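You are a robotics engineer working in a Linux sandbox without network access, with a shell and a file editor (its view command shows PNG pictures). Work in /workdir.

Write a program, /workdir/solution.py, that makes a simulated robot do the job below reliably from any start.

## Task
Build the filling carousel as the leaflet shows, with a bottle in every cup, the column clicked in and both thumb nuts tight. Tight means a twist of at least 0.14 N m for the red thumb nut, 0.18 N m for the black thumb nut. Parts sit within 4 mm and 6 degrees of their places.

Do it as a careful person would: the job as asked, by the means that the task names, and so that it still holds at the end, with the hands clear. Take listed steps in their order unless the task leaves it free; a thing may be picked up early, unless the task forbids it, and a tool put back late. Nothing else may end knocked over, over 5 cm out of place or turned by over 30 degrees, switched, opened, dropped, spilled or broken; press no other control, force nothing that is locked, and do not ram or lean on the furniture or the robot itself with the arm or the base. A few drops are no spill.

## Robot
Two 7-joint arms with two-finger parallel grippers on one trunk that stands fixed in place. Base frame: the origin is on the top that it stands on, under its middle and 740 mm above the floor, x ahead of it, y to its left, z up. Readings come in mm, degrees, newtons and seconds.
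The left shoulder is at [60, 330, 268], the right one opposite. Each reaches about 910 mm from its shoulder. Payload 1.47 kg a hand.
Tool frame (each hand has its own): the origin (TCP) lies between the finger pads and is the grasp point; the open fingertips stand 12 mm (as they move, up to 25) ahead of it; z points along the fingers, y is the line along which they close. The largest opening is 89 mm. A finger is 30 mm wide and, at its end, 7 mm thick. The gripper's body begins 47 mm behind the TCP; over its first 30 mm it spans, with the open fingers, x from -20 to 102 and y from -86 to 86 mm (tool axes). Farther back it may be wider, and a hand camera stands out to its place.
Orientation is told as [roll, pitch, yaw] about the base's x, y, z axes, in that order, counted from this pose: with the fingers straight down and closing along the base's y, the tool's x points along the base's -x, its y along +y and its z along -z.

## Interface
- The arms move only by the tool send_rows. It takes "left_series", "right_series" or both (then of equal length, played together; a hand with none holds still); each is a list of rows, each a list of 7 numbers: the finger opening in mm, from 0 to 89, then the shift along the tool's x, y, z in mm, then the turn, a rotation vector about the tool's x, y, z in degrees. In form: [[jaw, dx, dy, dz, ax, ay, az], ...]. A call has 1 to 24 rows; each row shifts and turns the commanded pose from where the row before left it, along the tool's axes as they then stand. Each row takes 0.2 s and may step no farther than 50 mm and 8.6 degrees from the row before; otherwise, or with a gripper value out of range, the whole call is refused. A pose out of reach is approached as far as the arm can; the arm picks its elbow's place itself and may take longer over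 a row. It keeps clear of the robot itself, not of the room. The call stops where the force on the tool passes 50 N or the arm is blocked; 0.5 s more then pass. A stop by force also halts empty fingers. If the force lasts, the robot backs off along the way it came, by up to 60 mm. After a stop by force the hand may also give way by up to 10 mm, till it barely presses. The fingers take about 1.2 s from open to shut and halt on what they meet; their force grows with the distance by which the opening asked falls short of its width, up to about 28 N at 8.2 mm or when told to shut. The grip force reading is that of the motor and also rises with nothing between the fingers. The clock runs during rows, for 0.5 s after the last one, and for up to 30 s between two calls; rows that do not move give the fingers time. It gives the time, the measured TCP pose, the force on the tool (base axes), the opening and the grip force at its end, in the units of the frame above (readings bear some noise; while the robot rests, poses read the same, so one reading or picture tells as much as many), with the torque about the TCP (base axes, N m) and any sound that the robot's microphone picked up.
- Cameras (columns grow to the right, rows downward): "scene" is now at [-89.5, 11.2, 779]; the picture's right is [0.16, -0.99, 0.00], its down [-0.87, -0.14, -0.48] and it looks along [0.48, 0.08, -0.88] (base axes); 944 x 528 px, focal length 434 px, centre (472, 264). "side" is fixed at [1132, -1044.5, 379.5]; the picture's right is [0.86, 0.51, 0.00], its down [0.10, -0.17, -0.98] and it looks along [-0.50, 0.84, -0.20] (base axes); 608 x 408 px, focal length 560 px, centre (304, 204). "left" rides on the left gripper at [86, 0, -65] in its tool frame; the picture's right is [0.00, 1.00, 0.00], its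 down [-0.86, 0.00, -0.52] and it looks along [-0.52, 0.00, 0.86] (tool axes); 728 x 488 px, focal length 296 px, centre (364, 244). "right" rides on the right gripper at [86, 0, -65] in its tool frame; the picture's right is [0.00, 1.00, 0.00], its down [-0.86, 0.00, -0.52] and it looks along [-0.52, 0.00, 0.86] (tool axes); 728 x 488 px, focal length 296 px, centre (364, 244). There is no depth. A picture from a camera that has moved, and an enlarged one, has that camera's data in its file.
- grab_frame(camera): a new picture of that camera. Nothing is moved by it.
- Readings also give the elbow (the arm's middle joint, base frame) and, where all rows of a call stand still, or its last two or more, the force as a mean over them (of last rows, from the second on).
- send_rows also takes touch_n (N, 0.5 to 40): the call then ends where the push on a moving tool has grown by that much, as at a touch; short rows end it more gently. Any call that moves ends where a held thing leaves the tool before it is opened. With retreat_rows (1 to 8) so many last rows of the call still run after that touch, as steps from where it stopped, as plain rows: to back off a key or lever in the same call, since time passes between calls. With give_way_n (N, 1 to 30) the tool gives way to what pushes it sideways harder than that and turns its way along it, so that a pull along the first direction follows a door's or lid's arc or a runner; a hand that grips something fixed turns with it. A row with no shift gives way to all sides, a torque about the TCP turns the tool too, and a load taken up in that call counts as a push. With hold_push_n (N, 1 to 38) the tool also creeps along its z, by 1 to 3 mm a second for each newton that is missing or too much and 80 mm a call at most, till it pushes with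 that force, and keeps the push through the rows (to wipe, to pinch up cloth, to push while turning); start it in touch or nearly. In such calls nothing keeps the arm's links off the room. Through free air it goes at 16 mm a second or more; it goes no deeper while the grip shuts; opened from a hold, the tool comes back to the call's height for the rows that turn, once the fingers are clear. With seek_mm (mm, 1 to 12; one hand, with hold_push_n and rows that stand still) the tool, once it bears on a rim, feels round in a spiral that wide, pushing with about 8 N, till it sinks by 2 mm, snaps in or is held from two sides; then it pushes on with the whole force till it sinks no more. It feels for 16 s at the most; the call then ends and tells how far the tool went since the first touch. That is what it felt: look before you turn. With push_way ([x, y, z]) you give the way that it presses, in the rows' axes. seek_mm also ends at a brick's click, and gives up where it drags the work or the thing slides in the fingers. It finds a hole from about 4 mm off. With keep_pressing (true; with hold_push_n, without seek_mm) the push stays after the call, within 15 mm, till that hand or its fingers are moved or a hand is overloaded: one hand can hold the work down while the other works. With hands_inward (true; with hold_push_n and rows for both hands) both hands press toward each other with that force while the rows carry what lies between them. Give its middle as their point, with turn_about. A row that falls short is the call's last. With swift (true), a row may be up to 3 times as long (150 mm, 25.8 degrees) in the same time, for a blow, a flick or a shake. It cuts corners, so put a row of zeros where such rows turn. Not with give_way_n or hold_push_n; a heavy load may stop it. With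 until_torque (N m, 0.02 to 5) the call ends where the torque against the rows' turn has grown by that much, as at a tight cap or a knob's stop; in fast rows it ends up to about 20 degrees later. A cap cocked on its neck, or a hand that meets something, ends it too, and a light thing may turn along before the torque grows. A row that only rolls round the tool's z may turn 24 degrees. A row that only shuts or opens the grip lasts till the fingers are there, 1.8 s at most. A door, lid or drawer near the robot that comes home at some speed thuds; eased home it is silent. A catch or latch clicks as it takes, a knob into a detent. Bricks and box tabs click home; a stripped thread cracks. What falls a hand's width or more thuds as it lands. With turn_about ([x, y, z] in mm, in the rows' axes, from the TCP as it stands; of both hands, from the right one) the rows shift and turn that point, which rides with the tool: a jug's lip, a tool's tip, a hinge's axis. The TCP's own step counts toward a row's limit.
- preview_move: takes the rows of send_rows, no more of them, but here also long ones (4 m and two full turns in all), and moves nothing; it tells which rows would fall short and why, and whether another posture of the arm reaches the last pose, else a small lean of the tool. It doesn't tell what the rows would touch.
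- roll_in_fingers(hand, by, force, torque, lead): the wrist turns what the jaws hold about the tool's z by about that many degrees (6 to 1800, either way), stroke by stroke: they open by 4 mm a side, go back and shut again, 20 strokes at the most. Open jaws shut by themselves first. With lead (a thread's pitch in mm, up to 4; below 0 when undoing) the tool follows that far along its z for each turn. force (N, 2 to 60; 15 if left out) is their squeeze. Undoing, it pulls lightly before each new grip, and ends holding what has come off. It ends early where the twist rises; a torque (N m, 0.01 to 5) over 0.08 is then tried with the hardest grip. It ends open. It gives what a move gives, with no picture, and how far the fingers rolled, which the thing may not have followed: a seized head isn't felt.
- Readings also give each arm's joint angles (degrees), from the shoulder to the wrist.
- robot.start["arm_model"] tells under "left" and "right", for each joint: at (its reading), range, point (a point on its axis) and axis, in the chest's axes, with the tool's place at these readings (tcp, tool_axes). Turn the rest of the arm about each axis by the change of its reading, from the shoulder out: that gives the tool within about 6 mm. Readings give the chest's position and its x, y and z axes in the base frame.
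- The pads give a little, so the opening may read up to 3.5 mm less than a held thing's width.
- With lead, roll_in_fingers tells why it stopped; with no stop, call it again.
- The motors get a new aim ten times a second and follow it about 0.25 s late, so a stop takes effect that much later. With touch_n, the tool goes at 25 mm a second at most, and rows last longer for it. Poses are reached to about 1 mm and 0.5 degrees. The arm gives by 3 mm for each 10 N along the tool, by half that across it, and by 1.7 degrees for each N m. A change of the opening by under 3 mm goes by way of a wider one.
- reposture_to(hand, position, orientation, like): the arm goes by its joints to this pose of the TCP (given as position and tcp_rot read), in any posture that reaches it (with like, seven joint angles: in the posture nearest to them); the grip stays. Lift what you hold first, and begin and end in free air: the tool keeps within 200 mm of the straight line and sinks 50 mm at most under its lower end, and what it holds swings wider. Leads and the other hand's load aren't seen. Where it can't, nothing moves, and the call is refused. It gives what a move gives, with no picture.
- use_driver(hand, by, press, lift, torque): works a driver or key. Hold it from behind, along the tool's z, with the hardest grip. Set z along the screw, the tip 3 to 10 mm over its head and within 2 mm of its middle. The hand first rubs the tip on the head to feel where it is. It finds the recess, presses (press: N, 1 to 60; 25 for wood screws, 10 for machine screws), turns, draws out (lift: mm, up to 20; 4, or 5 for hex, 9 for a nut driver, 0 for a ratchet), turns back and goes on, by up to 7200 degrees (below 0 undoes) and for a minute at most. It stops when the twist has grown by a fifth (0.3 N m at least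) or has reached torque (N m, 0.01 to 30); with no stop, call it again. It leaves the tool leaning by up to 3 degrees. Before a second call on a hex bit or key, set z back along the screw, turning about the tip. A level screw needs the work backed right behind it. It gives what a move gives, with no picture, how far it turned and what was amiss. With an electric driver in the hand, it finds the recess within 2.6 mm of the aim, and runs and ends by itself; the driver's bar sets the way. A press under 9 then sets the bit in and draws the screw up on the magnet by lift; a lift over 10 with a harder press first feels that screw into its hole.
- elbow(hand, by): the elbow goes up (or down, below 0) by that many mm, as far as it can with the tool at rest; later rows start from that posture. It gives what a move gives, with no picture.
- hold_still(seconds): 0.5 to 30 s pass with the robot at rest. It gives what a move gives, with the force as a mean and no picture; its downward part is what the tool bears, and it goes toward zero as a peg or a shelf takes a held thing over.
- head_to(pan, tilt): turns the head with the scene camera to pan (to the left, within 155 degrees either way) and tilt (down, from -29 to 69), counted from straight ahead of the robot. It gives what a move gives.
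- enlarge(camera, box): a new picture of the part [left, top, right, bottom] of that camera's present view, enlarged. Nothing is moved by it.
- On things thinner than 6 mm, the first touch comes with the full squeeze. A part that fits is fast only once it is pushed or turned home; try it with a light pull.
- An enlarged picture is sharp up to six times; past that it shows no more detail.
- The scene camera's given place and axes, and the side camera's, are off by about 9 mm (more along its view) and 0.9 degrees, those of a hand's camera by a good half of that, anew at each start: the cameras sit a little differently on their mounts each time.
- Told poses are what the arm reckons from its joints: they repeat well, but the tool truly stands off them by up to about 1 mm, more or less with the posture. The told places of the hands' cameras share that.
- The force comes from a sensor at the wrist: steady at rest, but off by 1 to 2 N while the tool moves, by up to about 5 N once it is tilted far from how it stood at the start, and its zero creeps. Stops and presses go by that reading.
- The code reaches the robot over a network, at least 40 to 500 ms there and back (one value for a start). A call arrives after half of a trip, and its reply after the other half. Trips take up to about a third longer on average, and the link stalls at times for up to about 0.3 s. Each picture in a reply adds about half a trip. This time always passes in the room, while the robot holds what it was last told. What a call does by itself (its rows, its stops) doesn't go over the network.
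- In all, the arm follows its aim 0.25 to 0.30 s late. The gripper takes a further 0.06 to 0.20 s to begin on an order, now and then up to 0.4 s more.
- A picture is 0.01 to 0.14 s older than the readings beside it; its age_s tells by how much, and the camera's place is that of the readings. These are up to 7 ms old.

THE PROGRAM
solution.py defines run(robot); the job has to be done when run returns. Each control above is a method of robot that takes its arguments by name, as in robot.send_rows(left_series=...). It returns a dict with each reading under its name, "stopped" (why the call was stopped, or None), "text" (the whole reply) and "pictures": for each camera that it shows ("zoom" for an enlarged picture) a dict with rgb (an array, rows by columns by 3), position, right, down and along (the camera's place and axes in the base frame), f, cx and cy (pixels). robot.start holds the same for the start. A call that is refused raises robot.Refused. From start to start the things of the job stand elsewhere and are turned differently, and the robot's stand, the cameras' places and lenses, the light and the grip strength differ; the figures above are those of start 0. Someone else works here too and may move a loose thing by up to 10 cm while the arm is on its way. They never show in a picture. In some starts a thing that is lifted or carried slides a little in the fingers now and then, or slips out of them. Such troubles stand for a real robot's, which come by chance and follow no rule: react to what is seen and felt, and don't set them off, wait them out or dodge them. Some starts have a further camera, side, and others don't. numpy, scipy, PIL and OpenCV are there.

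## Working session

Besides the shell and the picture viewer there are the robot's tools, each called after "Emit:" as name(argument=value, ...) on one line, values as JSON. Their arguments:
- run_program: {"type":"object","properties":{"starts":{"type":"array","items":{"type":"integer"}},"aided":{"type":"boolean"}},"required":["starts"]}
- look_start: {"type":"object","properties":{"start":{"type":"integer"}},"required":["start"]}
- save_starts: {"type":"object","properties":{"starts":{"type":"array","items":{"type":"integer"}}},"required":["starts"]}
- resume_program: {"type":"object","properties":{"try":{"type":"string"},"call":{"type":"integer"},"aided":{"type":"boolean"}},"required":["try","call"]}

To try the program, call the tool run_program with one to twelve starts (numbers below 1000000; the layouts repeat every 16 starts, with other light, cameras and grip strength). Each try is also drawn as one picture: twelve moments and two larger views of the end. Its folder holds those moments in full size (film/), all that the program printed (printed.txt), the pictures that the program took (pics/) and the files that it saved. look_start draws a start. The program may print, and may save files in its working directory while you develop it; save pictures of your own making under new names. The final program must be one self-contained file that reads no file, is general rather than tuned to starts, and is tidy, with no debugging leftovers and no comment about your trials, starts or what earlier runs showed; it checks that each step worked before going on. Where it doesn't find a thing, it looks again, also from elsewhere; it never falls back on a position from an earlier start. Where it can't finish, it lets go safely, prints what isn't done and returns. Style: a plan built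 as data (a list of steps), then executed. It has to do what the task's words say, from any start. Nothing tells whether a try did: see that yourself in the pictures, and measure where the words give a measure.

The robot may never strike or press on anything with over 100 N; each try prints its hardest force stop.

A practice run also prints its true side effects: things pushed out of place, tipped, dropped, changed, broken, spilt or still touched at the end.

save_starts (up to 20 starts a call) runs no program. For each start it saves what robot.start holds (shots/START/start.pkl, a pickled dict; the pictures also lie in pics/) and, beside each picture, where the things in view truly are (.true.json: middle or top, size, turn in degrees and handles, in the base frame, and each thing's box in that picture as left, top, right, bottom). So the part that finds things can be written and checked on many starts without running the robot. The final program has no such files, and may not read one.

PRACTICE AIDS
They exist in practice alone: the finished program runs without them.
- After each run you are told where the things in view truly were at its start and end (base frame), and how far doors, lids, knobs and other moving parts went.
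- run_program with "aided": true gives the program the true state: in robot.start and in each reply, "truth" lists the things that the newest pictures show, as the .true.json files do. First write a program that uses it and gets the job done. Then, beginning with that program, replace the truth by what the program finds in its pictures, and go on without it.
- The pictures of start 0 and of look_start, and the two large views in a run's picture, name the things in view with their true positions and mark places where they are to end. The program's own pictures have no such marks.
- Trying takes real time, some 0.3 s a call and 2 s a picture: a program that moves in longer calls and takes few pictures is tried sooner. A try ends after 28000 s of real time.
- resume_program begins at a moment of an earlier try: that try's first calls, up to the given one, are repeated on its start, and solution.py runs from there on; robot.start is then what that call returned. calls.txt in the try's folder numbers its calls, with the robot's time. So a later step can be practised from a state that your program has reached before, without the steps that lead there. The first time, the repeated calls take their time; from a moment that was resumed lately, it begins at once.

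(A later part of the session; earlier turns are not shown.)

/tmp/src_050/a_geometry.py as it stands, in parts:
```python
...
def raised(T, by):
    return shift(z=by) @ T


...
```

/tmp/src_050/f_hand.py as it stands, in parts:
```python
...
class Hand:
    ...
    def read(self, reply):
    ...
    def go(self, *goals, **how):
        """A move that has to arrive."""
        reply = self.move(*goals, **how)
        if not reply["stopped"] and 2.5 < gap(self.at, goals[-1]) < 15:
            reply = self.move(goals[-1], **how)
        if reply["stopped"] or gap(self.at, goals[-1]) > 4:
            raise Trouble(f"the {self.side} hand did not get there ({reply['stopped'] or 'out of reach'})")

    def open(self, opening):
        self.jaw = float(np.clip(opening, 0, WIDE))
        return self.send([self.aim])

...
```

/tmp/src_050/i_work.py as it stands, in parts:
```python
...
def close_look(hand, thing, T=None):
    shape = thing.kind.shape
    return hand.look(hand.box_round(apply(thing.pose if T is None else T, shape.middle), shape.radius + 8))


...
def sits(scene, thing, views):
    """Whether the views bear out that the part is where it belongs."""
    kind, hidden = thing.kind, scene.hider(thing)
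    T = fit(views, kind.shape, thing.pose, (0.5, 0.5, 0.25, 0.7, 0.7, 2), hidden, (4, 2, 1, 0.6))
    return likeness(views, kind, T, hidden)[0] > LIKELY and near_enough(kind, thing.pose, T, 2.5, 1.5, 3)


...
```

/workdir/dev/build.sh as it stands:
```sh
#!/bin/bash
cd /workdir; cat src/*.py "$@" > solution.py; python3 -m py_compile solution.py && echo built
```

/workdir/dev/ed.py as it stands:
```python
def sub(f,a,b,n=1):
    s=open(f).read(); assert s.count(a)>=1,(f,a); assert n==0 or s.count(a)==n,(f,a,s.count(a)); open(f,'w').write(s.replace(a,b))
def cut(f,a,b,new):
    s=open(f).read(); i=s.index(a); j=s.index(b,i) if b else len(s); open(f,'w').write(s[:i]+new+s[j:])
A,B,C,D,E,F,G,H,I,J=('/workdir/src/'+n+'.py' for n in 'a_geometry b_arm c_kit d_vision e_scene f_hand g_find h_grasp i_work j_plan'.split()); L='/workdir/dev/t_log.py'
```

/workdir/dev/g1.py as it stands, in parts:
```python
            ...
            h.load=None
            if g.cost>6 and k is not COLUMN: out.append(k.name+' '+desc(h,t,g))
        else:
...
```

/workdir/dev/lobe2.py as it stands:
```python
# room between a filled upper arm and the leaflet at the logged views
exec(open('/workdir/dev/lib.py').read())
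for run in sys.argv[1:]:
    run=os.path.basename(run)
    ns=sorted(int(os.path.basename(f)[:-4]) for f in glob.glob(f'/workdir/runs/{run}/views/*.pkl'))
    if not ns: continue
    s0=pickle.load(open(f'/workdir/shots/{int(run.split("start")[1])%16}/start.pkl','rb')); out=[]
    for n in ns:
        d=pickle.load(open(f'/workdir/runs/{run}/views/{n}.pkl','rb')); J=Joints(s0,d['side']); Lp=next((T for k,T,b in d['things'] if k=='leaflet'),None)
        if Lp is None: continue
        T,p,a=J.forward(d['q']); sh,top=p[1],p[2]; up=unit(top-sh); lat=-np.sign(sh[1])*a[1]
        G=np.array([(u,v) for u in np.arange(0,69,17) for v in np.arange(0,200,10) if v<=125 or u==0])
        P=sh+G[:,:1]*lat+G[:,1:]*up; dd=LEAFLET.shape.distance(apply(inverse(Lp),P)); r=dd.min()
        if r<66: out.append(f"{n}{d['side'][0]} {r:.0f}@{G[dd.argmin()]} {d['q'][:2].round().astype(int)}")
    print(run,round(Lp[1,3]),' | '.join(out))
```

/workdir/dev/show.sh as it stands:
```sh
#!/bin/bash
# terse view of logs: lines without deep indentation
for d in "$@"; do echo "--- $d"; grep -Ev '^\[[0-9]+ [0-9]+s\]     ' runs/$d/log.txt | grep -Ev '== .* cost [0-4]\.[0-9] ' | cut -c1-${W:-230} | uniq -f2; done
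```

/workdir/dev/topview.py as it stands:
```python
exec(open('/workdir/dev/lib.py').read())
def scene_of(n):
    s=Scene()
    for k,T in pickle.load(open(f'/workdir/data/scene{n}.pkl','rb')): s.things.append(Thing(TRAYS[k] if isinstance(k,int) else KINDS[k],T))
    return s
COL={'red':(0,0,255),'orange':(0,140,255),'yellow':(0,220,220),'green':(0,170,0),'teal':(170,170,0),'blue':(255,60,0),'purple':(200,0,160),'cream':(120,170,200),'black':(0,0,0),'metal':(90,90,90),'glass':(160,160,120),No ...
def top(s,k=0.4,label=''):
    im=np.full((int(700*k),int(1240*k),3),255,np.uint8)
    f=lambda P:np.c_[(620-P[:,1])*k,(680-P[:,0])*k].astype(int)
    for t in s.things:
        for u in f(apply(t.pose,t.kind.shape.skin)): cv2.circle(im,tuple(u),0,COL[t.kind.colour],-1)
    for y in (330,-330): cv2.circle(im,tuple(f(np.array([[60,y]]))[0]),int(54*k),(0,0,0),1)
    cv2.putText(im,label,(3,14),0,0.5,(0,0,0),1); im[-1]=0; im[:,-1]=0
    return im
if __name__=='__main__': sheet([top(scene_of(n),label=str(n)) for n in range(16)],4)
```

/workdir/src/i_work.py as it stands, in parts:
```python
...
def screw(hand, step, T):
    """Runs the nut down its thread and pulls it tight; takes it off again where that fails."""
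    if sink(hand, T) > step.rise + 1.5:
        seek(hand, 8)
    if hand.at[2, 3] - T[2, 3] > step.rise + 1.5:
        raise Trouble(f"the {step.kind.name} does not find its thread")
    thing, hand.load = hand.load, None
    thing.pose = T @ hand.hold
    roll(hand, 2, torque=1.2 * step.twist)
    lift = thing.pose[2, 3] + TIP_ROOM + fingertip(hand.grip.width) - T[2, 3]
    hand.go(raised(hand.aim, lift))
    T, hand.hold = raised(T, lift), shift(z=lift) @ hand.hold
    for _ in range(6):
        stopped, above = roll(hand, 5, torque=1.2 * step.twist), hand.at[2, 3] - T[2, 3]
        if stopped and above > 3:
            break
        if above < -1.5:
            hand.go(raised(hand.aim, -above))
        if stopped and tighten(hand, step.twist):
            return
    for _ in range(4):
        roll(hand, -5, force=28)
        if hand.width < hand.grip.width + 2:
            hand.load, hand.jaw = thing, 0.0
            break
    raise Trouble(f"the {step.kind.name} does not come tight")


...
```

```bash
cd /workdir && python3 - <<'E'
exec(open('/workdir/dev/ed.py').read())
sub(I,"""        if stopped and above > 3:
            break
        if above < -1.5:
            hand.go(raised(hand.aim, -above))
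""","""        if stopped and above > 3 and not sits(hand.scene, thing, [close_look(hand, thing)]):
            break
        if above < -1.5 or (stopped and above > 1.5):
            hand.go(raised(hand.aim, -above))
""",1)
E
sed -i 's/if g.cost>6 and k is not COLUMN:/if g.cost>6 or k in (COLUMN,RING):/' dev/g1.py
(OMP_NUM_THREADS=1 timeout 560 python3 dev/g1.py 1 10 12 0 2 3 4 5 > /tmp/g1_a.txt 2>&1 &) ; OMP_NUM_THREADS=1 timeout 560 python3 dev/g1.py 6 7 8 9 11 13 14 15 | cut -c1-400; sleep 20; cut -c1-400 /tmp/g1_a.txt
```

```text
6 thrust ring r c2.7 w40 l0 tip0,-0.5 | red thumb nut aside [ 214. -315.    8.] r c5.9 w27 l10 tip4,5.5 to [array([ 388., -264.,    4.]), array([ 424., -192.,    4.])] t0 41s | bottle l c6.5 w19 l30 tip4,70.0 | column r c9.9 w16 l46 tip4,62.5
7 thrust ring r c2.9 w40 l0 tip0,-0.5 | red thumb nut aside [ 158. -264.    8.] r c7.2 w27 l20 tip8,8.5 to [array([ 412., -216.,    4.]), array([ 412., -288.,    4.])] t0 14s | bottle l c6.2 w19 l30 tip4,70.0 | column r c10.0 w16 l44 tip4,82.5 | black thumb nut aside [ 220. -230.    8.] r c5.1 w27 l5 tip4,4.0 to [array([ 388., -228.,    4.]), array([ 436., -168.,    4.])] t0 23s
8 thrust ring r c2.7 w40 l0 tip0,-0.5 | bottle l c6.8 w19 l30 tip4,70.0 | column r c10.4 w16 l31 tip4,117.5
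9 thrust ring r c2.7 w40 l0 tip0,-0.5 | red thumb nut aside [ 186. -231.    8.] r c7.0 w27 l20 tip8,8.5 to [array([ 388., -228.,    4.]), array([ 436., -168.,    4.])] t0 34s | column r c9.6 w16 l46 tip4,62.5 | black thumb nut aside [ 202. -292.    8.] r c6.0 w27 l15 tip4,7.0 to [array([ 388., -228.,    4.]), array([ 436., -168.,    4.])] t0 31s
11 thrust ring r c3.3 w40 l0 tip0,-0.5 | column r c9.9 w16 l45 tip4,62.5
13 thrust ring r c2.7 w40 l0 tip0,-0.5 | column r c10.1 w16 l46 tip4,62.5 | strainer l c8.3 w52 l30 tip4,11.5
14 thrust ring r c2.7 w40 l0 tip0,-0.5 | column r c9.3 w16 l31 tip4,67.5
15 thrust ring r c2.7 w40 l0 tip0,-0.5 | column r c9.8 w16 l45 tip4,62.5 | spacer tube aside [ 111. -215.   35.] r c15.3 w32 l35 tip0,47.5 to [array([ 352., -180.,    4.]), array([ 424., -180.,    4.])] t0 26s
1 thrust ring r c2.6 w40 l0 tip0,-0.5 | red thumb nut aside [ 198. -334.    8.] r c7.8 w27 l20 tip8,8.5 to [array([ 436., -216.,    0.]), array([ 364., -216.,    0.])] t0 32s | column r c10.3 w16 l31 tip4,117.5
10 thrust ring r c2.6 w40 l0 tip0,-0.5 | red thumb nut aside [ 205. -353.    9.] r c6.1 w27 l15 tip4,7.0 to [array([ 340., -204.,    0.]), array([ 400., -276.,    4.])] t0 31s | column r c9.9 w16 l46 tip4,62.5
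12 thrust ring r c2.7 w40 l0 tip0,-0.5 | column r c10.4 w16 l46 tip4,62.5
0 thrust ring r c2.7 w40 l0 tip0,-0.5 | red thumb nut aside [ 130. -207.    8.] r c13.5 w27 l50 tip8,14.5 to [array([ 388., -228.,    4.]), array([ 400., -300.,    4.])] t0 26s | bottle l c6.4 w19 l30 tip4,70.0 | column r c9.8 w16 l46 tip4,62.5
2 thrust ring r c2.7 w40 l0 tip0,-0.5 | bottle l c6.2 w19 l30 tip4,70.0 | column r c9.4 w16 l44 tip4,62.5 | funnel aside [440. 189.  21.] l c18.7 w51 l23 tip4,37.0 to [array([340., 276.,   4.]), array([580.,  96.,   0.])] t0 9s
3 thrust ring r c2.7 w40 l0 tip0,-0.5 | bottle l c6.3 w19 l30 tip4,70.0 | column r c9.8 w16 l46 tip4,62.5
4 thrust ring r c2.7 w40 l0 tip0,-0.5 | bottle l c6.2 w19 l30 tip4,70.0 | column r c9.9 w16 l46 tip4,62.5 | black thumb nut aside [ 248. -271.    8.] r c4.3 w27 l5 tip0,5.5 to [array([ 400., -240.,    4.]), array([ 460., -192.,    4.])] t0 17s
5 thrust ring r c2.7 w40 l0 tip0,-0.5 | bottle l c6.5 w19 l30 tip4,70.0 | column r c9.5 w16 l44 tip4,62.5 | black thumb nut aside [ 152. -225.    8.] r c9.2 w27 l30 tip8,10.0 to [array([ 424., -216.,    4.]), array([ 376., -276.,    4.])] t0 20s
```

```bash
cd /workdir && dev/build.sh dev/t_log.py
```

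```text
built
```

Emit:
run_program(starts=[240,245,257,249])

```text
start 240: the program ran to its end; ended at 1072 s after 550 calls; force stops 0; side effects: none; picture: runs/051_start240/film.png
truly, at the start (base frame, mm): carousel base middle [433.0, 65.0, 30.0], turned 91.0 degrees; thrust ring middle [370.0, -327.0, 16.0], turned 90.0 degrees; turntable middle [500.0, -277.0, 27.0], turned 90.0 degrees; index pin middle [600.0, -5.0, 22.0], turned -101.0 degrees; ruled bottle middle [217.0, 322.0, 40.0], turned 30.0 degrees; ruled bottle middle [566.0, 155.0, 40.0], turned -87.0 degrees; ruled bottle middle [391.0, 226.0, 44.0], turned -135.0 degrees; ruled bottle middle [448.0, 476.0, 40.0], turned 46.0 degrees; ruled bottle middle [547.0, 498.0, 40.0], turned 58.0 degrees; ruled bottle middle [199.0, 501.0, 40.0], turned 78.0 degrees; spacer tube middle [478.0, -157.0, 39.0], turned 4.0 degrees; funnel arm middle [552.0, 359.0, 27.0], turned -4.0 degrees; collar funnel middle [567.0, 273.0, 33.0], turned -107.0 degrees; strainer middle [450.0, 359.0, 13.0], turned -109.0 degrees; dust lid middle [352.0, 488.0, 13.0], turned 67.0 degrees; square column middle [300.0, -247.0, 22.0], turned -70.0 degrees
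truly, at the end (base frame, mm): carousel base middle [432.0, 64.0, 30.0], turned 91.0 degrees; thrust ring middle [432.0, 32.0, 17.0], turned 86.0 degrees; turntable middle [432.0, 33.0, 34.0], turned 90.0 degrees; index pin middle [505.0, 33.0, 26.0], turned -21.0 degrees; ruled bottle middle [477.0, 7.0, 63.0], turned 25.0 degrees; ruled bottle middle [433.0, 84.0, 63.0], turned -84.0 degrees; ruled bottle middle [432.0, -20.0, 63.0], turned -136.0 degrees; ruled bottle middle [387.0, 6.0, 63.0], turned 62.0 degrees; ruled bottle middle [388.0, 59.0, 63.0], turned 29.0 degrees; ruled bottle middle [478.0, 58.0, 63.0], turned 93.0 degrees; spacer tube middle [430.0, 147.0, 85.0], turned 1.0 degrees; funnel arm middle [431.0, 116.0, 135.0], turned 91.0 degrees; collar funnel middle [431.0, 84.0, 135.0], turned -108.0 degrees; strainer middle [431.0, 84.0, 167.0], turned -101.0 degrees; dust lid middle [430.0, 84.0, 183.0], turned 72.0 degrees; square column middle [430.0, 147.0, 87.0], turned 1.0 degrees
calls 550 sim 1072 cpu 178 real 1229 MB 665

start 245: the program ran to its end; ended at 1210 s after 515 calls; force stops 0; side effects: none; picture: runs/051_start245/film.png
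truly, at the start (base frame, mm): carousel base middle [377.0, 51.0, 30.0], turned 86.0 degrees; thrust ring middle [382.0, -348.0, 16.0], turned 91.0 degrees; turntable middle [511.0, -295.0, 27.0], turned 91.0 degrees; index pin middle [445.0, -176.0, 26.0], turned -81.0 degrees; ruled bottle middle [472.0, 307.0, 44.0], turned -176.0 degrees; ruled bottle middle [185.0, 449.0, 40.0], turned 5.0 degrees; ruled bottle middle [327.0, 402.0, 44.0], turned -11.0 degrees; ruled bottle middle [565.0, 45.0, 40.0], turned 29.0 degrees; ruled bottle middle [402.0, 365.0, 44.0], turned 1.0 degrees; ruled bottle middle [463.0, 385.0, 44.0], turned -40.0 degrees; spacer tube middle [541.0, -13.0, 35.0], turned 46.0 degrees; funnel arm middle [567.0, 346.0, 27.0], turned -70.0 degrees; collar funnel middle [280.0, 329.0, 33.0], turned -80.0 degrees; strainer middle [473.0, 522.0, 9.0], turned -34.0 degrees; dust lid middle [341.0, 499.0, 13.0], turned 29.0 degrees; square column middle [311.0, -269.0, 22.0], turned -60.0 degrees
truly, at the end (base frame, mm): carousel base middle [377.0, 52.0, 30.0], turned 86.0 degrees; thrust ring middle [375.0, 20.0, 17.0], turned 91.0 degrees; turntable middle [375.0, 20.0, 34.0], turned 86.0 degrees; index pin middle [447.0, 14.0, 26.0], turned -149.0 degrees; ruled bottle middle [332.0, 48.0, 63.0], turned 158.0 degrees; ruled bottle middle [422.0, 43.0, 63.0], turned 39.0 degrees; ruled bottle middle [418.0, -10.0, 63.0], turned -22.0 degrees; ruled bottle middle [378.0, 71.0, 63.0], turned 32.0 degrees; ruled bottle middle [371.0, -32.0, 63.0], turned -7.0 degrees; ruled bottle middle [328.0, -4.0, 63.0], turned -25.0 degrees; spacer tube middle [384.0, 134.0, 85.0], turned 85.0 degrees; funnel arm middle [380.0, 103.0, 135.0], turned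 85.0 degrees; collar funnel middle [378.0, 71.0, 135.0], turned -85.0 degrees; strainer middle [378.0, 71.0, 167.0], turned -39.0 degrees; dust lid middle [378.0, 71.0, 183.0], turned 26.0 degrees; square column middle [383.0, 134.0, 87.0], turned -5.0 degrees
calls 515 sim 1210 cpu 148 real 1275 MB 669

start 257: the program ran to its end; ended at 1229 s after 507 calls; force stops 0; side effects: none; picture: runs/051_start257/film.png
truly, at the start (base frame, mm): carousel base middle [386.0, -39.0, 30.0], turned 94.0 degrees; thrust ring middle [389.0, -453.0, 16.0], turned 93.0 degrees; turntable middle [530.0, -422.0, 27.0], turned -75.0 degrees; index pin middle [562.0, -119.0, 22.0], turned -40.0 degrees; ruled bottle middle [390.0, 169.0, 44.0], turned -79.0 degrees; ruled bottle middle [294.0, 252.0, 44.0], turned 4.0 degrees; ruled bottle middle [488.0, 422.0, 40.0], turned 10.0 degrees; ruled bottle middle [606.0, 190.0, 40.0], turned 98.0 degrees; ruled bottle middle [328.0, 125.0, 44.0], turned 16.0 degrees; ruled bottle middle [135.0, 228.0, 40.0], turned -13.0 degrees; spacer tube middle [572.0, -60.0, 35.0], turned -96.0 degrees; funnel arm middle [540.0, 206.0, 27.0], turned 90.0 degrees; collar funnel middle [548.0, 294.0, 33.0], turned -82.0 degrees; strainer middle [374.0, 370.0, 9.0], turned -67.0 degrees; dust lid middle [469.0, 280.0, 17.0], turned -20.0 degrees; square column middle [314.0, -377.0, 22.0], turned -7.0 degrees
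truly, at the end (base frame, mm): carousel base middle [386.0, -39.0, 30.0], turned 94.0 degrees; thrust ring middle [387.0, -71.0, 17.0], turned 97.0 degrees; turntable middle [388.0, -71.0, 34.0], turned -86.0 degrees; index pin middle [461.0, -66.0, 26.0], turned 75.0 degrees; ruled bottle middle [344.0, -100.0, 63.0], turned -88.0 degrees; ruled bottle middle [435.0, -94.0, 63.0], turned 7.0 degrees; ruled bottle middle [342.0, -48.0, 63.0], turned 18.0 degrees; ruled bottle middle [384.0, -20.0, 63.0], turned 101.0 degrees; ruled bottle middle [391.0, -123.0, 63.0], turned 31.0 degrees; ruled bottle middle [431.0, -42.0, 63.0], turned 2.0 degrees; spacer tube middle [380.0, 44.0, 85.0], turned -86.0 degrees; funnel arm middle [382.0, 13.0, 135.0], turned 94.0 degrees; collar funnel middle [385.0, -19.0, 135.0], turned -93.0 degrees; strainer middle [385.0, -19.0, 167.0], turned -67.0 degrees; dust lid middle [384.0, -19.0, 183.0], turned -23.0 degrees; square column middle [381.0, 44.0, 87.0], turned 94.0 degrees
calls 507 sim 1229 cpu 126 real 1258 MB 668

start 249: the program ran to its end; ended at 1383 s after 603 calls; force stops 0; side effects: none; picture: runs/051_start249/film.png
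truly, at the start (base frame, mm): carousel base middle [412.0, -13.0, 30.0], turned 179.0 degrees; thrust ring middle [370.0, -327.0, 16.0], turned 90.0 degrees; turntable middle [491.0, -356.0, 27.0], turned 173.0 degrees; index pin middle [590.0, -226.0, 22.0], turned -160.0 degrees; ruled bottle middle [468.0, 369.0, 44.0], turned 123.0 degrees; ruled bottle middle [395.0, 267.0, 44.0], turned 133.0 degrees; ruled bottle middle [450.0, 137.0, 40.0], turned 180.0 degrees; ruled bottle middle [581.0, 79.0, 40.0], turned 165.0 degrees; ruled bottle middle [548.0, 393.0, 44.0], turned -21.0 degrees; ruled bottle middle [483.0, 283.0, 44.0], turned 115.0 degrees; spacer tube middle [519.0, 161.0, 35.0], turned -112.0 degrees; funnel arm middle [376.0, 411.0, 24.0], turned 123.0 degrees; collar funnel middle [271.0, 523.0, 29.0], turned 134.0 degrees; strainer middle [611.0, 282.0, 9.0], turned -153.0 degrees; dust lid middle [491.0, 505.0, 13.0], turned -135.0 degrees; square column middle [300.0, -247.0, 22.0], turned 62.0 degrees
truly, at the end (base frame, mm): carousel base middle [412.0, -13.0, 30.0], turned 179.0 degrees; thrust ring middle [445.0, -13.0, 17.0], turned 89.0 degrees; turntable middle [444.0, -14.0, 34.0], turned 180.0 degrees; index pin middle [444.0, 60.0, 26.0], turned 83.0 degrees; ruled bottle middle [496.0, -14.0, 63.0], turned 98.0 degrees; ruled bottle middle [419.0, 31.0, 63.0], turned 131.0 degrees; ruled bottle middle [471.0, 31.0, 63.0], turned -161.0 degrees; ruled bottle middle [393.0, -13.0, 63.0], turned 171.0 degrees; ruled bottle middle [419.0, -58.0, 63.0], turned -8.0 degrees; ruled bottle middle [470.0, -59.0, 63.0], turned 116.0 degrees; spacer tube middle [329.0, -12.0, 85.0], turned -90.0 degrees; funnel arm middle [360.0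, -12.0, 135.0], turned 179.0 degrees; collar funnel middle [392.0, -13.0, 135.0], turned 118.0 degrees; strainer middle [392.0, -12.0, 167.0], turned -140.0 degrees; dust lid middle [392.0, -12.0, 183.0], turned -139.0 degrees; square column middle [329.0, -12.0, 87.0], turned 90.0 degrees
calls 603 sim 1382 cpu 184 real 1501 MB 665
```

```bash
cd /workdir && for r in runs/051*; do W=200 dev/show.sh $(basename $r) | grep -v "SHORT\|SWERVE\|winding\|cost [0-9]\.\|roll . torq" | head -40; done; grep leant runs/051*/log.txt; OMP_NUM_THREADS=1 python3 dev/lobe2.py runs/051*
```

```text
--- 051_start240
[55 70s] survey 45cpu [] [array([-3.1,  3.8,  1.5,  0.3, -0.1,  0.1]), array([ 1.8,  0.3,  2.2, -0.1,  0.5,  0.2])]
[105 160s] == red thumb nut [ 128. -211.    8.] t0 right None 0cpu
[106 162s] == red thumb nut [ 128. -211.    8.] t0 left None 0cpu
[114 173s] == red thumb nut [ 128. -211.    8.] t0 right cost 12.8 w27.3 slant 45 tip [-7.4  2.9 13. ] 22cpu
[135 208s] put down [ 400. -301.   12.] 0
[164 399s]    tighten True [0.31, 0.0]
[352 651s]    send r hold_=10 | the right: [3.7, -0.1, -29.9] / heard: snap / row 6 (right hand): it sank and bears again, or is held from two sides | F [0.3 0.9 2. ] w 15.9 at [419.  147.3  92.8]
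[407 718s] == black thumb nut [ 532. -111.    8.] t0 right None 1cpu
[407 718s] == black thumb nut [ 532. -111.    8.] t0 left None 0cpu
[425 761s] put down [ 436. -191.   12.] 0
[454 944s]    tighten True [0.28, 0.29, 0.22]
[480 978s]    send l hold_=10 | the left: [-1.2, 0.9, -11.6] / row 6 (left hand): it sank and bears again, or is held from two sides | F [-0.5  0.8  0.9] w 51.3 at [430.6  84.4 173.5]
[539 1043s]  DOUBT bottle [ 2.8  0.3  0.2 -0.4 -0.6 -0. ] 0.77 2.41 
[548 1063s]  DOUBT bottle [ 3.1  0.2 -0.1 -0.5 -0.5  0.3] 0.70 2.46 
[550 1072s] The carousel is built.
[550 1072s] END [550, 1072.4]
--- 051_start245
[54 100s] survey 49cpu [] [array([-2.7, -5. ,  4.6,  0. ,  0. ,  0.2]), array([-3. ,  5.9,  7. , -0.5, -0.1,  0.1])]
[130 398s]    tighten True [0.26, 0.12]
[312 716s]  SLID column [-0.6  0.9 -0.8 -0.9 -1.2  0.3] w 16.0  g [ 0.7 -0.   0.7] 0.62 0.59
[317 724s]    send r touch=6 | heard: snap / row 1 (right hand): TOUCH | F [-1.9 -0.4 -1.1] w 16.0 at [370.5 135.6  95.5]
[362 808s]  SLID funnel arm [-0.3 -0.1  2.5  0.  -4.3 -0.1] w 26.0  g [-0.  0.  1.] 0.87 0.82
[362 808s] funnel arm: the funnel arm has slid in the fingers
[375 826s] == black thumb nut [ 152. -225.    8.] t0 right None 0cpu
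[375 826s] == black thumb nut [ 152. -225.    8.] t0 left None 0cpu
[401 871s] put down [ 425. -216.   12.] 0
[429 1063s]    tighten True [0.4, 0.27]
[515 1210s] The carousel is built.
[515 1210s] END [515, 1210.1]
--- 051_start249
[56 106s] survey 48cpu [] [array([ 0. , -3.4, -1.6,  0.1, -0.3, -0.1]), array([ 0.9, -6.8, -7.8, -0.3,  0.4,  0.2])]
[102 202s] == red thumb nut [ 185. -230.    8.] t0 right None 0cpu
[104 207s] == red thumb nut [ 185. -230.    8.] t0 left None 0cpu
[127 271s] put down [ 388. -216.   12.] 0
[156 458s]    tighten True [0.24, 0.22, 0.24, 0.26, 0.02]
[172 484s]  SLID index pin [ 7.   0.  -6.7 -0.1 -0.7 -0. ] w 15.6  g [-0. -0.  1.] 0.38 0.55
[172 484s] index pin: the index pin has slid in the fingers
[175 492s]  SLID index pin [-3.3 -0.   4.6 -0.1 -0.6  0. ] w 15.6  g [-0.  0.  1.] 0.76 0.63
[180 499s] put down [ 435. -182.   26.] 0
[180 499s] index pin: the index pin could not be set as it was held
[349 750s] column: the column lies otherwise than it seemed
[351 754s] == column [ 300. -246.   17.] t93 right cost 10.8 w16 slant 33 tip [ 4.   0.  67.5] 1cpu
[363 774s]   DRIFT right [107. -53. -76. 162.  54.   2.  61.] [107. -56. -79. 164.  37.   0.  73.]
[372 816s] column: the column does not go down onto its seat
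[375 821s]  SLID column [-0.2 -0.3 -4.2  0.   5.8 -0.1] w 16.0  g [ 0.9 -0.   0.5] 0.68 0.67
[375 821s] column: the column has slid in the fingers
[383 834s]    send r touch=6 | heard: snap / row 1 (right hand): TOUCH | F [ 0.3  2.3 -3.3] w 16.0 at [328.9 -24.9  92.5]
[423 898s] funnel arm: the fingers did not get the funnel arm
[438 920s] stock 2cpu gone [] new [('funnel arm', [373.0, 410.0, 23.0], 6)] missing []
[462 961s] == black thumb nut [ 201. -292.    8.] t0 right None 1cpu
[462 961s] == black thumb nut [ 201. -292.    8.] t0 left None 0cpu
[482 1016s] put down [ 376. -240.   12.] 0
[511 1213s]    tighten True [0.29, 0.29, 0.41, 0.25]
[603 1382s] The carousel is built.
[603 1382s] END [603, 1382.5]
--- 051_start257
[55 102s] survey 46cpu [] [array([-3.9, -1.1,  0.8,  0.3, -0.4, -0.1]), array([ -2. ,   4.1, -15.2,   0. ,  -0.2,  -0.1])]
[104 216s] == red thumb nut [ 199. -332.    8.] t0 right None 0cpu
[105 219s] == red thumb nut [ 199. -332.    8.] t0 left None 1cpu
[131 287s] put down [ 364. -215.    8.] 0
[131 287s] == red thumb nut [ 364. -215.    8.] t0 right None 0cpu
[161 493s]    tighten True [0.26, 0.12]
[328 762s] == column [ 314. -375.   21.] t90 right cost 10.1 w16 slant 30 tip [  4.   -0.  117.5] 2cpu
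[346 795s]    send r touch=6 | heard: snap / row 1 (right hand): TOUCH | F [ 0.1  0.3 -1.4] w 16.0 at [381.5  26.7 145. ]
[396 877s] == black thumb nut [ 540. -175.    8.] t0 right None 0cpu
[424 1081s]    tighten True [0.34, 0.17]
[447 1121s]    send l hold_=10 | the left: [-1.1, 0.7, -11.2] / row 6 (left hand): it sank and bears again, or is held from two sides | F [-0.6  0.3  0.9] w 50.8 at [382.5 -17.4 173.9]
[507 1229s] The carousel is built.
[507 1229s] END [507, 1229.2]
051_start240 38 
051_start245 33 
051_start249 38 
051_start257 -59 
```

```bash
cd /workdir && cp -r src /tmp/src_051 && cat src/a_geometry.py; sed -n 1,140p src/c_kit.py
```

```text
import copy
import itertools
from collections.abc import Callable
from contextlib import suppress
from dataclasses import dataclass
from functools import cached_property, lru_cache, partial

import cv2
import numpy as np
from scipy.spatial.distance import cdist
from scipy.spatial.transform import Rotation

X, Y, Z = np.eye(3)


# ---------------------------------------------------------------- poses (4 x 4, mm and degrees)

def pose(at=(0, 0, 0), axes=None):
    T = np.eye(4)
    T[:3, 3] = at
    if axes is not None:
        T[:3, :3] = axes
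    return T


def shift(x=0.0, y=0.0, z=0.0):
    return pose((x, y, z))


def raised(T, by):
    return shift(z=by) @ T


def backed(T, by):
    return T @ shift(z=-by)


def turn(axis, degrees):
    return pose(axes=cv2.Rodrigues(np.radians(degrees) * np.asarray(axis, float))[0])


def inverse(T):
    return np.linalg.inv(T)


def apply(T, points):
    return np.asarray(points, float) @ T[:3, :3].T + T[:3, 3]


def unit(v):
    return v / np.maximum(np.linalg.norm(v, axis=-1, keepdims=True), 1e-9)


def rotation_vector(axes):
    return Rotation.from_matrix(axes).as_rotvec(degrees=True)


def nudge(T, step):
    """T moved by a shift and a rotation vector, both along its own axes."""
    return T @ pose(step[:3], turn(step[3:6], 1)[:3, :3])


def difference(A, B):
    """The step with which nudge takes A to B."""
    D = inverse(A) @ B
    return np.r_[D[:3, 3], rotation_vector(D[:3, :3])]


def gap(A, B):
    return float(np.linalg.norm(A[:3, 3] - B[:3, 3]))


def angle(u, v):
    return float(np.degrees(np.arccos(np.clip(unit(u) @ unit(v), -1, 1))))


def heading(T):
    return float(np.degrees(np.arctan2(T[1, 0], T[0, 0])))


def wrap(degrees, period=360.0):
    return (degrees + period / 2) % period - period / 2


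def least_turn(u, v):
    """The least turn that takes the direction u to v."""
    return turn(unit(np.cross(u, v)), angle(u, v))


def between(A, B, share):
    return nudge(A, difference(A, B) * share)


def chain(start, goals, step, swing):
    """Poses along straight lines through the goals, at most step mm and swing degrees apart."""
    poses = []
    for A, B in zip([start, *goals], goals):
        whole = difference(A, B)
        n = max(1, int(np.ceil(max(np.linalg.norm(whole[:3]) / step, np.linalg.norm(whole[3:]) / swing))))
        poses += [nudge(A, whole * k / n) for k in range(1, n + 1)]
    return poses


# ---------------------------------------------------------------- shapes

AXIS = -500.0
CELL, MARGIN = 0.2, 12.0


class Solid:
    """A profile of (radius, height) corners, anticlockwise, swept round a point or a rectangle."""

    def __init__(self, profile, frame=None, half=(0, 0), cut=False):
        self.profile = np.array(profile, float)
        self.frame = np.eye(4) if frame is None else frame
        self.back = inverse(self.frame)
        self.half = np.array(half, float)
        self.cut = cut
        reach = self.half + self.profile[:, 0].max()
        self.box = np.array([[*-reach, self.profile[:, 1].min()], [*reach, self.profile[:, 1].max()]])
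        real = self.profile[self.profile[:, 0] > AXIS]
        self.low, self.high = real.min(0) - MARGIN, real.max(0) + MARGIN
        inside = np.zeros(np.ceil((self.high - self.low) / CELL).astype(int)[::-1] + 1, np.uint8)
        filled = self.profile + np.outer(np.sign(self.profile[:, 1] - self.profile[:, 1].mean()), (0, 2 * cut))
        cv2.fillPoly(inside, [np.round((filled - self.low) / CELL * 8).astype(np.int32)], 1, shift=3)
        self.table = CELL * (cv2.distanceTransform(1 - inside, cv2.DIST_L2, 5)
                             - np.maximum(cv2.distanceTransform(inside, cv2.DIST_L2, 5) - 1, 0))

    def corners(self):
        return apply(self.frame, list(itertools.product(*self.box.T)))

    def span(self, points, ways):
        """How far along each ray it enters and leaves the solid's box."""
        local = ways @ self.frame[:3, :3]
        ends = (self.box[:, None] - apply(self.back, points)) / np.where(np.abs(local) < 1e-9, 1e-9, local)
        return ends.min(0).max(1), ends.max(0).min(1)

    def distance(self, points):
        p = apply(self.back, points)
        a, b = np.abs(p[:, 0]) - self.half[0], np.abs(p[:, 1]) - self.half[1]
        r = np.hypot(np.maximum(a, 0), np.maximum(b, 0)) + np.minimum(np.maximum(a, b), 0)
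        z = np.clip(p[:, 2], self.low[1], self.high[1])
        i = ((np.clip(r, self.low[0], self.high[0]) - self.low[0]) / CELL + 0.5).astype(int)
        near = self.table[((z - self.low[1]) / CELL + 0.5).astype(int), i]
        beyond = np.hypot(np.maximum(r - self.high[0], 0), p[:, 2] - z)
        return np.where(beyond > 0, MARGIN + np.hypot(near - MARGIN, beyond), near)

    def contour(self, r, z, step):
        """Points and tangents of the line that one corner of the profile sweeps."""
        half, r = self.half + min(r, 0), max(r, 0)
        points, tangents = [], []
        for k in range(4):
            out = turn(Z, 90 * k)[:3, 0]
            along = np.cross(Z, out)
            depth, length = half[k % 2], half[1 - k % 2]
            n = int(np.ceil(2 * length / step))
            s = ((np.arange(n) + 0.5) / max(n, 1) * 2 - 1) * length
            points.append(out * (depth + r) + s[:, None] * along)
            tangents.append(np.tile(along, (n, 1)))
            n = int(round(r * np.pi / 2 / step))
            a = (np.arange(n)[:, None] + 0.5) / max(n, 1) * np.pi / 2
            points.append(out * depth + along * length + r * (np.cos(a) * out + np.sin(a) * along))
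            tangents.append(np.cos(a) * along - np.sin(a) * out)
        return apply(self.frame, np.vstack(points) + z * Z), np.vstack(tangents) @ self.frame[:3, :3].T

    def creases(self, step):
        sides = unit(np.roll(self.profile, -1, 0) - self.profile)
        sharp = (np.sum(sides * np.roll(sides, 1, 0), 1) < 0.85) & (self.profile[:, 0] > AXIS)
        return [self.contour(r, z, step) for r, z in self.profile[sharp]]

    def skin(self, step):
        rings = []
        for a, b in zip(self.profile, np.roll(self.profile, -1, 0)):
            if min(a[0], b[0]) > AXIS:
                rings += list(np.linspace(a, b, int(np.hypot(*(b - a)) / step) + 2))
        return np.vstack([self.contour(r, z, step)[0] for r, z in np.unique(np.round(rings, 1), axis=0)])

    def outlines(self, eye, step):
        """Points and tangents of the lines where the swept walls turn away from the eye."""
        eye = apply(self.back, eye)
        quarters = [(1, 1), (1, -1), (-1, 1), (-1, -1)] if self.half.any() else [(0, 0)]
        lines = []
        for a, b in zip(self.profile, np.roll(self.profile, -1, 0)):
            length = np.hypot(*(b - a))
            if min(a[0], b[0]) < 0 or b[1] - a[1] < 1 or length < step:
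                continue
            outward, upward = (b[1] - a[1]) / length, (a[0] - b[0]) / length
            n = int(length / step)
            r, z = (a + (b - a) * ((np.arange(n) + 0.5) / n)[:, None]).T
            for quarter in quarters:
                centre = self.half * quarter
                away = eye[:2] - centre
                cosine = (outward * a[0] + upward * (a[1] - eye[2])) / (outward * np.hypot(*away) + 1e-9)
                for side in (-1, 1) if abs(cosine) < 1 else ():
                    t = np.arctan2(away[1], away[0]) + side * np.arccos(cosine)
                    out = np.array([np.cos(t), np.sin(t)])
                    if (out * quarter >= 0).all():
                        tangent = self.frame[:3, :3] @ np.r_[-upward * out, outward]
                        lines.append((apply(self.frame, np.c_[centre + r[:, None] * out, z]), np.tile(tangent, (n, 1))))
        return lines


def rod(outline, **how):
    """A solid without a bore, from its outline of (radius, height) corners going up."""
    return Solid([(AXIS, outline[0][1]), *outline, (AXIS, outline[-1][1])], **how)


def block(size, at, round_by=0.0, **how):
    """A box of this size; at is the frame of the middle of its bottom."""
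    half = np.array(size[:2]) / 2 - round_by
    return rod([(round_by, 0), (round_by, size[2])], frame=at, half=half, **how)


class Shape:
    """Solids less cuts, and printed rings (x, y, radius, height), with z up as the part is built in."""

    def __init__(self, *solids, marks=(), step=1.5):
        self.solids, self.marks, self.step = solids, marks, step
        corners = np.vstack([s.corners() for s in solids if not s.cut])
        self.low, self.high = corners.min(0), corners.max(0)
        self.middle = (self.low + self.high) / 2
        self.radius = float(np.linalg.norm(self.high - self.low) / 2)
        lines = [line for s in solids for line in s.creases(step)]
        lines += [rod([(r, 0), (r, 1)], frame=shift(x, y)).contour(r, z, min(step, 1.5)) for x, y, r, z in marks]
        self.lines = self.on_skin(lines)
        skin = np.vstack([s.skin(4 * step) for s in solids if not s.cut])
        self.skin = skin[np.unique(np.round(skin / (2 * step)), axis=0, return_index=True)[1]]

    def distance(self, points):
        d = np.min([s.distance(points) for s in self.solids if not s.cut], axis=0)
        for s in self.solids:
            if s.cut:
                d = np.maximum(d, -s.distance(points))
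        return d

    def stray(self, A, B):
        """How far the shape's skin moves at most between two poses."""
        return float(np.linalg.norm(apply(B - A, self.skin), axis=1).max())

    def on_skin(self, lines):
        if not lines:
            return np.zeros((0, 3)), np.zeros((0, 3))
        points, tangents = (np.vstack(part) for part in zip(*lines))
        keep = np.abs(self.distance(points)) < 0.45
        return points[keep], tangents[keep]

    def hides(self, points, eye, skin=-0.35):
        """Which points lie behind the shape for this eye."""
        way, length = unit(eye - points), np.linalg.norm(eye - points, axis=1)
        hidden = np.zeros(len(points), bool)
        for solid in self.solids:
            if solid.cut:
                continue
            enter, leave = solid.span(points, way)
            enter, leave = np.maximum(enter, 0.6), np.minimum(leave, length)
            rays = np.flatnonzero((leave > enter) & ~hidden)
            if len(rays):
                n = int(np.clip((leave - enter)[rays].max(), 3, 48))
                t = enter[rays, None] + (leave - enter)[rays, None] * np.linspace(0, 1, n) ** 1.3
                probes = (points[rays, None] + t[..., None] * way[rays, None]).reshape(-1, 3)
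                inside = np.flatnonzero(solid.distance(probes) < skin)
                for cut in (s for s in self.solids if s.cut):
                    inside = inside[cut.distance(probes[inside]) > -skin]
                hidden[rays[inside // n]] = True
        return hidden

    def edges(self, eye):
        """The points and tangents of the edges that this eye sees."""
        away = eye - self.middle
        return self.edges_from(tuple(np.round(unit(away) * 30)), round(np.log(np.linalg.norm(away)) * 12))

    @lru_cache(maxsize=3000)
    def edges_from(self, direction, remoteness):
        eye = self.middle + unit(np.array(direction)) * np.exp(remoteness / 12)
        outlines = [line for s in self.solids if not s.cut for line in s.outlines(eye, self.step)]
        points, tangents = (np.vstack(part) for part in zip(self.lines, self.on_skin(outlines)))
        keep = ~self.hides(points, eye)
        return points[keep], tangents[keep]


# ---------------------------------------------------------------- the kit

PLAY = 3.5  # between each open finger and the part


@dataclass(frozen=True)
class Grip:
    """A stretch of a part's z axis, from low to high, that the jaws can take across this width, from so many sides
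    (0 for any) counted from the phase. A grip over the corners may give, as the part turns in the jaws."""
    low: float
    high: float
    width: float
    sides: int = 0
    x: float = 0.0
    phase: float = 0.0
    give: float = 0.0

    @property
    def opening(self):
        return self.width + 2 * PLAY


@dataclass(eq=False)
class Kind:
    """symmetry: how often the part looks the same in one turn about z, 0 for a round one.
    tilts: the turns about y, or (x, y), with which it can lie, the usual one first.
    tips: further tilts, each with a height, from which it falls more upright when it is let go.
    props: the heights of the rails and posts on which it may lie."""
    name: str
    shape: Shape
    grips: tuple = ()
    colour: str = None
    symmetry: int = 0
    tilts: tuple = (0,)
    tips: tuple = ()
    props: tuple = ()
    two_ended: bool = False
    count: int = 1

    def rank(self, grip):
        """A cost for taking another grip than the first."""
        return 2 * (grip != self.grips[0]) + grip.give / 2

    def stance(self, tilt):
        """The part at this tilt on a floor at height 0, with its middle over the origin."""
        T = turn(X, tilt[0]) @ turn(Y, tilt[1]) if isinstance(tilt, tuple) else turn(Y, tilt)
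        return shift(*-apply(T, self.shape.middle)[:2], -apply(T, self.shape.skin)[:, 2].min()) @ T

    def rests(self):
        return [self.stance(tilt) for tilt in self.tilts]

    def landings(self):
        """The poses in which the part may be let go, the most upright first."""
        tipping = [raised(self.stance(tilt), height) for tilt, height in self.tips]
        return sorted(self.rests() + tipping, key=lambda T: -round(T[2, 2], 3))

    @cached_property
    def ups(self):
        """The directions in the part's frame that can point up when it rests."""
        spins = [turn(Z, yaw) for yaw in np.arange(0, 360, 360 / (self.symmetry or 180))]
        ups = np.array([(rest @ spin)[2, :3] for rest in self.rests() for spin in spins])
        return np.vstack([ups, -Z]) if self.two_ended else ups

    @cached_property
    def attitudes(self):
        """Poses with the middle at the origin that cover all the ways in which the part can be turned."""
        tilts = np.degrees(np.arccos(np.linspace(1, 0 if self.two_ended else -1, 150 if self.two_ended else 300)))
        spins = np.arange(0, 360 / (self.symmetry or 360), 15)
        return np.array([turn(Z, 137.5 * k) @ turn(Y, tilt) @ turn(Z, spin) @ shift(*-self.shape.middle)
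                         for k, tilt in enumerate(tilts) for spin in spins])

    def turns(self, step=15.0):
        """The turns that leave the part as it is; for a round part they are step degrees apart."""
        spins = [turn(Z, yaw) for yaw in np.arange(0, 360, 360 / self.symmetry if self.symmetry else step)]
        over = shift(z=2 * self.shape.middle[2]) @ turn(X, 180)
        return spins + [over @ T for T in spins if self.two_ended]


def square_tube(outside, inside, low, high, round_by=2.0):
    half = outside / 2 - round_by
    return Solid([(inside / 2 - half, low), (round_by, low), (round_by, high), (inside / 2 - half, high)], half=(half, half))


STUD, SOCKET, PIN_HOLE = shift(-32), shift(83), shift(-32, -73)
PLATE_TOP = 14.0
PITCH = 1.5
CUPS = [turn(Z, 60 * k) @ shift(52, 0, 4.5) for k in range(6)]
ARM_HOLE = shift(-63)

BASE = Kind("base", Shape(
    block((240, 176, 11), shift(z=3), 8),
    rod([(4.85, 13), (4.85, 51), (3.85, 51), (3.85, 57.8), (2.65, 59)], frame=STUD),
    Solid([(-5.5, 13), (3, 13), (3, 44), (-5.5, 44)], SOCKET, (14, 14)),
    marks=[(-32, -73, 5, PLATE_TOP), (-32, -73, 8.6, PLATE_TOP)], step=2.5), symmetry=1)

RING = Kind("thrust ring", Shape(Solid([(6.3, 0), (20, 0), (20, 5), (6.3, 5), (5.3, 4), (5.3, 1)])),
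            (Grip(0, 5, 40),), "yellow", props=(13,), two_ended=True)

TURNTABLE = Kind("turntable", Shape(
    Solid([(5.4, 0), (78, 0), (78, 5), (15, 5), (15, 30), (5.4, 30)]),
    *[Solid([(19, -0.5), (21, -0.5), (21, 18.5), (19, 18.5)], cup) for cup in CUPS],
    *[block((20, 10.6, 5), turn(Z, 60 * k + 30) @ shift(77.5), cut=True) for k in range(6)], step=2.5),
    (Grip(12, 30, 30),), "blue", symmetry=6, props=(12,))

NUT_SHAPE = Shape(Solid([(4.5, 0), (13.4, 0), (13.4, 16), (AXIS, 16), (AXIS, 10), (4.5, 10)]))
NUT_GRIPS = (Grip(0, 16, 27.3), Grip(6, 16, 27.3))
NUT_TIPS = ((15, 2), (30, 0), (30, 6), (90, 10))
RED_NUT = Kind("red thumb nut", NUT_SHAPE, NUT_GRIPS, "red", tilts=(0, 180, 90), tips=NUT_TIPS)
BLACK_NUT = Kind("black thumb nut", NUT_SHAPE, NUT_GRIPS, "black", tilts=(0, 180, 90), tips=NUT_TIPS)

PIN = Kind("index pin", Shape(rod([(3.3, 0), (4.5, 1.5), (4.5, 22.5), (8, 22.5), (8, 42.3), (6.3, 44)])),
           (Grip(23, 43, 16),), "yellow", tilts=(0, 90, 180), tips=((90, 10),))

BOTTLE = Kind("bottle", Shape(
    Solid([(AXIS, 0), (15, 0), (17, 2), (17, 52), (15.5, 57), (10, 62), (9.6, 63.5), (11, 63.5), (11, 65.5),
           (9.6, 65.5), (9.6, 80), (7.6, 80), (7.6, 62), (AXIS, 62)]),
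    marks=[(0, 0, 17.1, z) for z in (27.2, 28.8, 38.7, 40.3)]),
    (Grip(66, 80, 19.2), Grip(5, 52, 34)), "glass", tilts=(0, 90), count=6)

COLUMN = Kind("column", Shape(
    rod([(-0.9, 0), (0.6, 2.2), (0.6, 28.6), (3.6, 28.6), (3.6, 34.2), (0.6, 34.2), (0.6, 132.3), (-0.9, 134.3)], half=(7.4, 7.4)),
    rod([(3.75, 133), (3.75, 144), (2.75, 145)])),
    (Grip(40, 133, 16, 4),), "metal", symmetry=4, tilts=(90, 0), props=(11,))

TUBE = Kind("spacer tube", Shape(square_tube(24, 17.2, 0, 70)),
            (Grip(0, 70, 24, 4), *[Grip(0, 70, 24 + give, 4, phase=sense * phase, give=give) for sense in (1, -1)
                                   for phase, give in ((7.5, 2.4), (15, 4.5), (22.5, 6.1), (30, 7.3), (41, 8.2))]),
            "green", symmetry=4, tilts=(0, 90), two_ended=True)

ARM = Kind("funnel arm", Shape(block((92.7, 30, 12), shift(-31.35), 4), square_tube(25.6, 17, 11, 30),
                               rod([(9.7, 0), (9.7, 12)], frame=ARM_HOLE, cut=True), block((17, 17, 12), shift(), cut=True)),
           (Grip(13, 30, 25.6, 4), Grip(0, 12, 30, 2, -31)), "orange", symmetry=1,
           tilts=(0, (90, 0), (-90, 0), (180, -15)), tips=((55, 0), (-55, 0), (65, 12), (-65, 12)), props=(8, 12))

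FUNNEL = Kind("funnel", Shape(Solid([(3, 0), (4.4, 0), (4.8, 11), (9.15, 14), (9.15, 25), (13, 25), (13, 27), (25.65, 48),
                                     (25.65, 58), (24, 58), (24, 49), (7, 24), (3, 14)])),
              (Grip(48, 58, 51.3), Grip(13, 25, 18.3)), "cream", tilts=(0, 72, 180), tips=((85, 5), (85, 18)), props=(6,))
```

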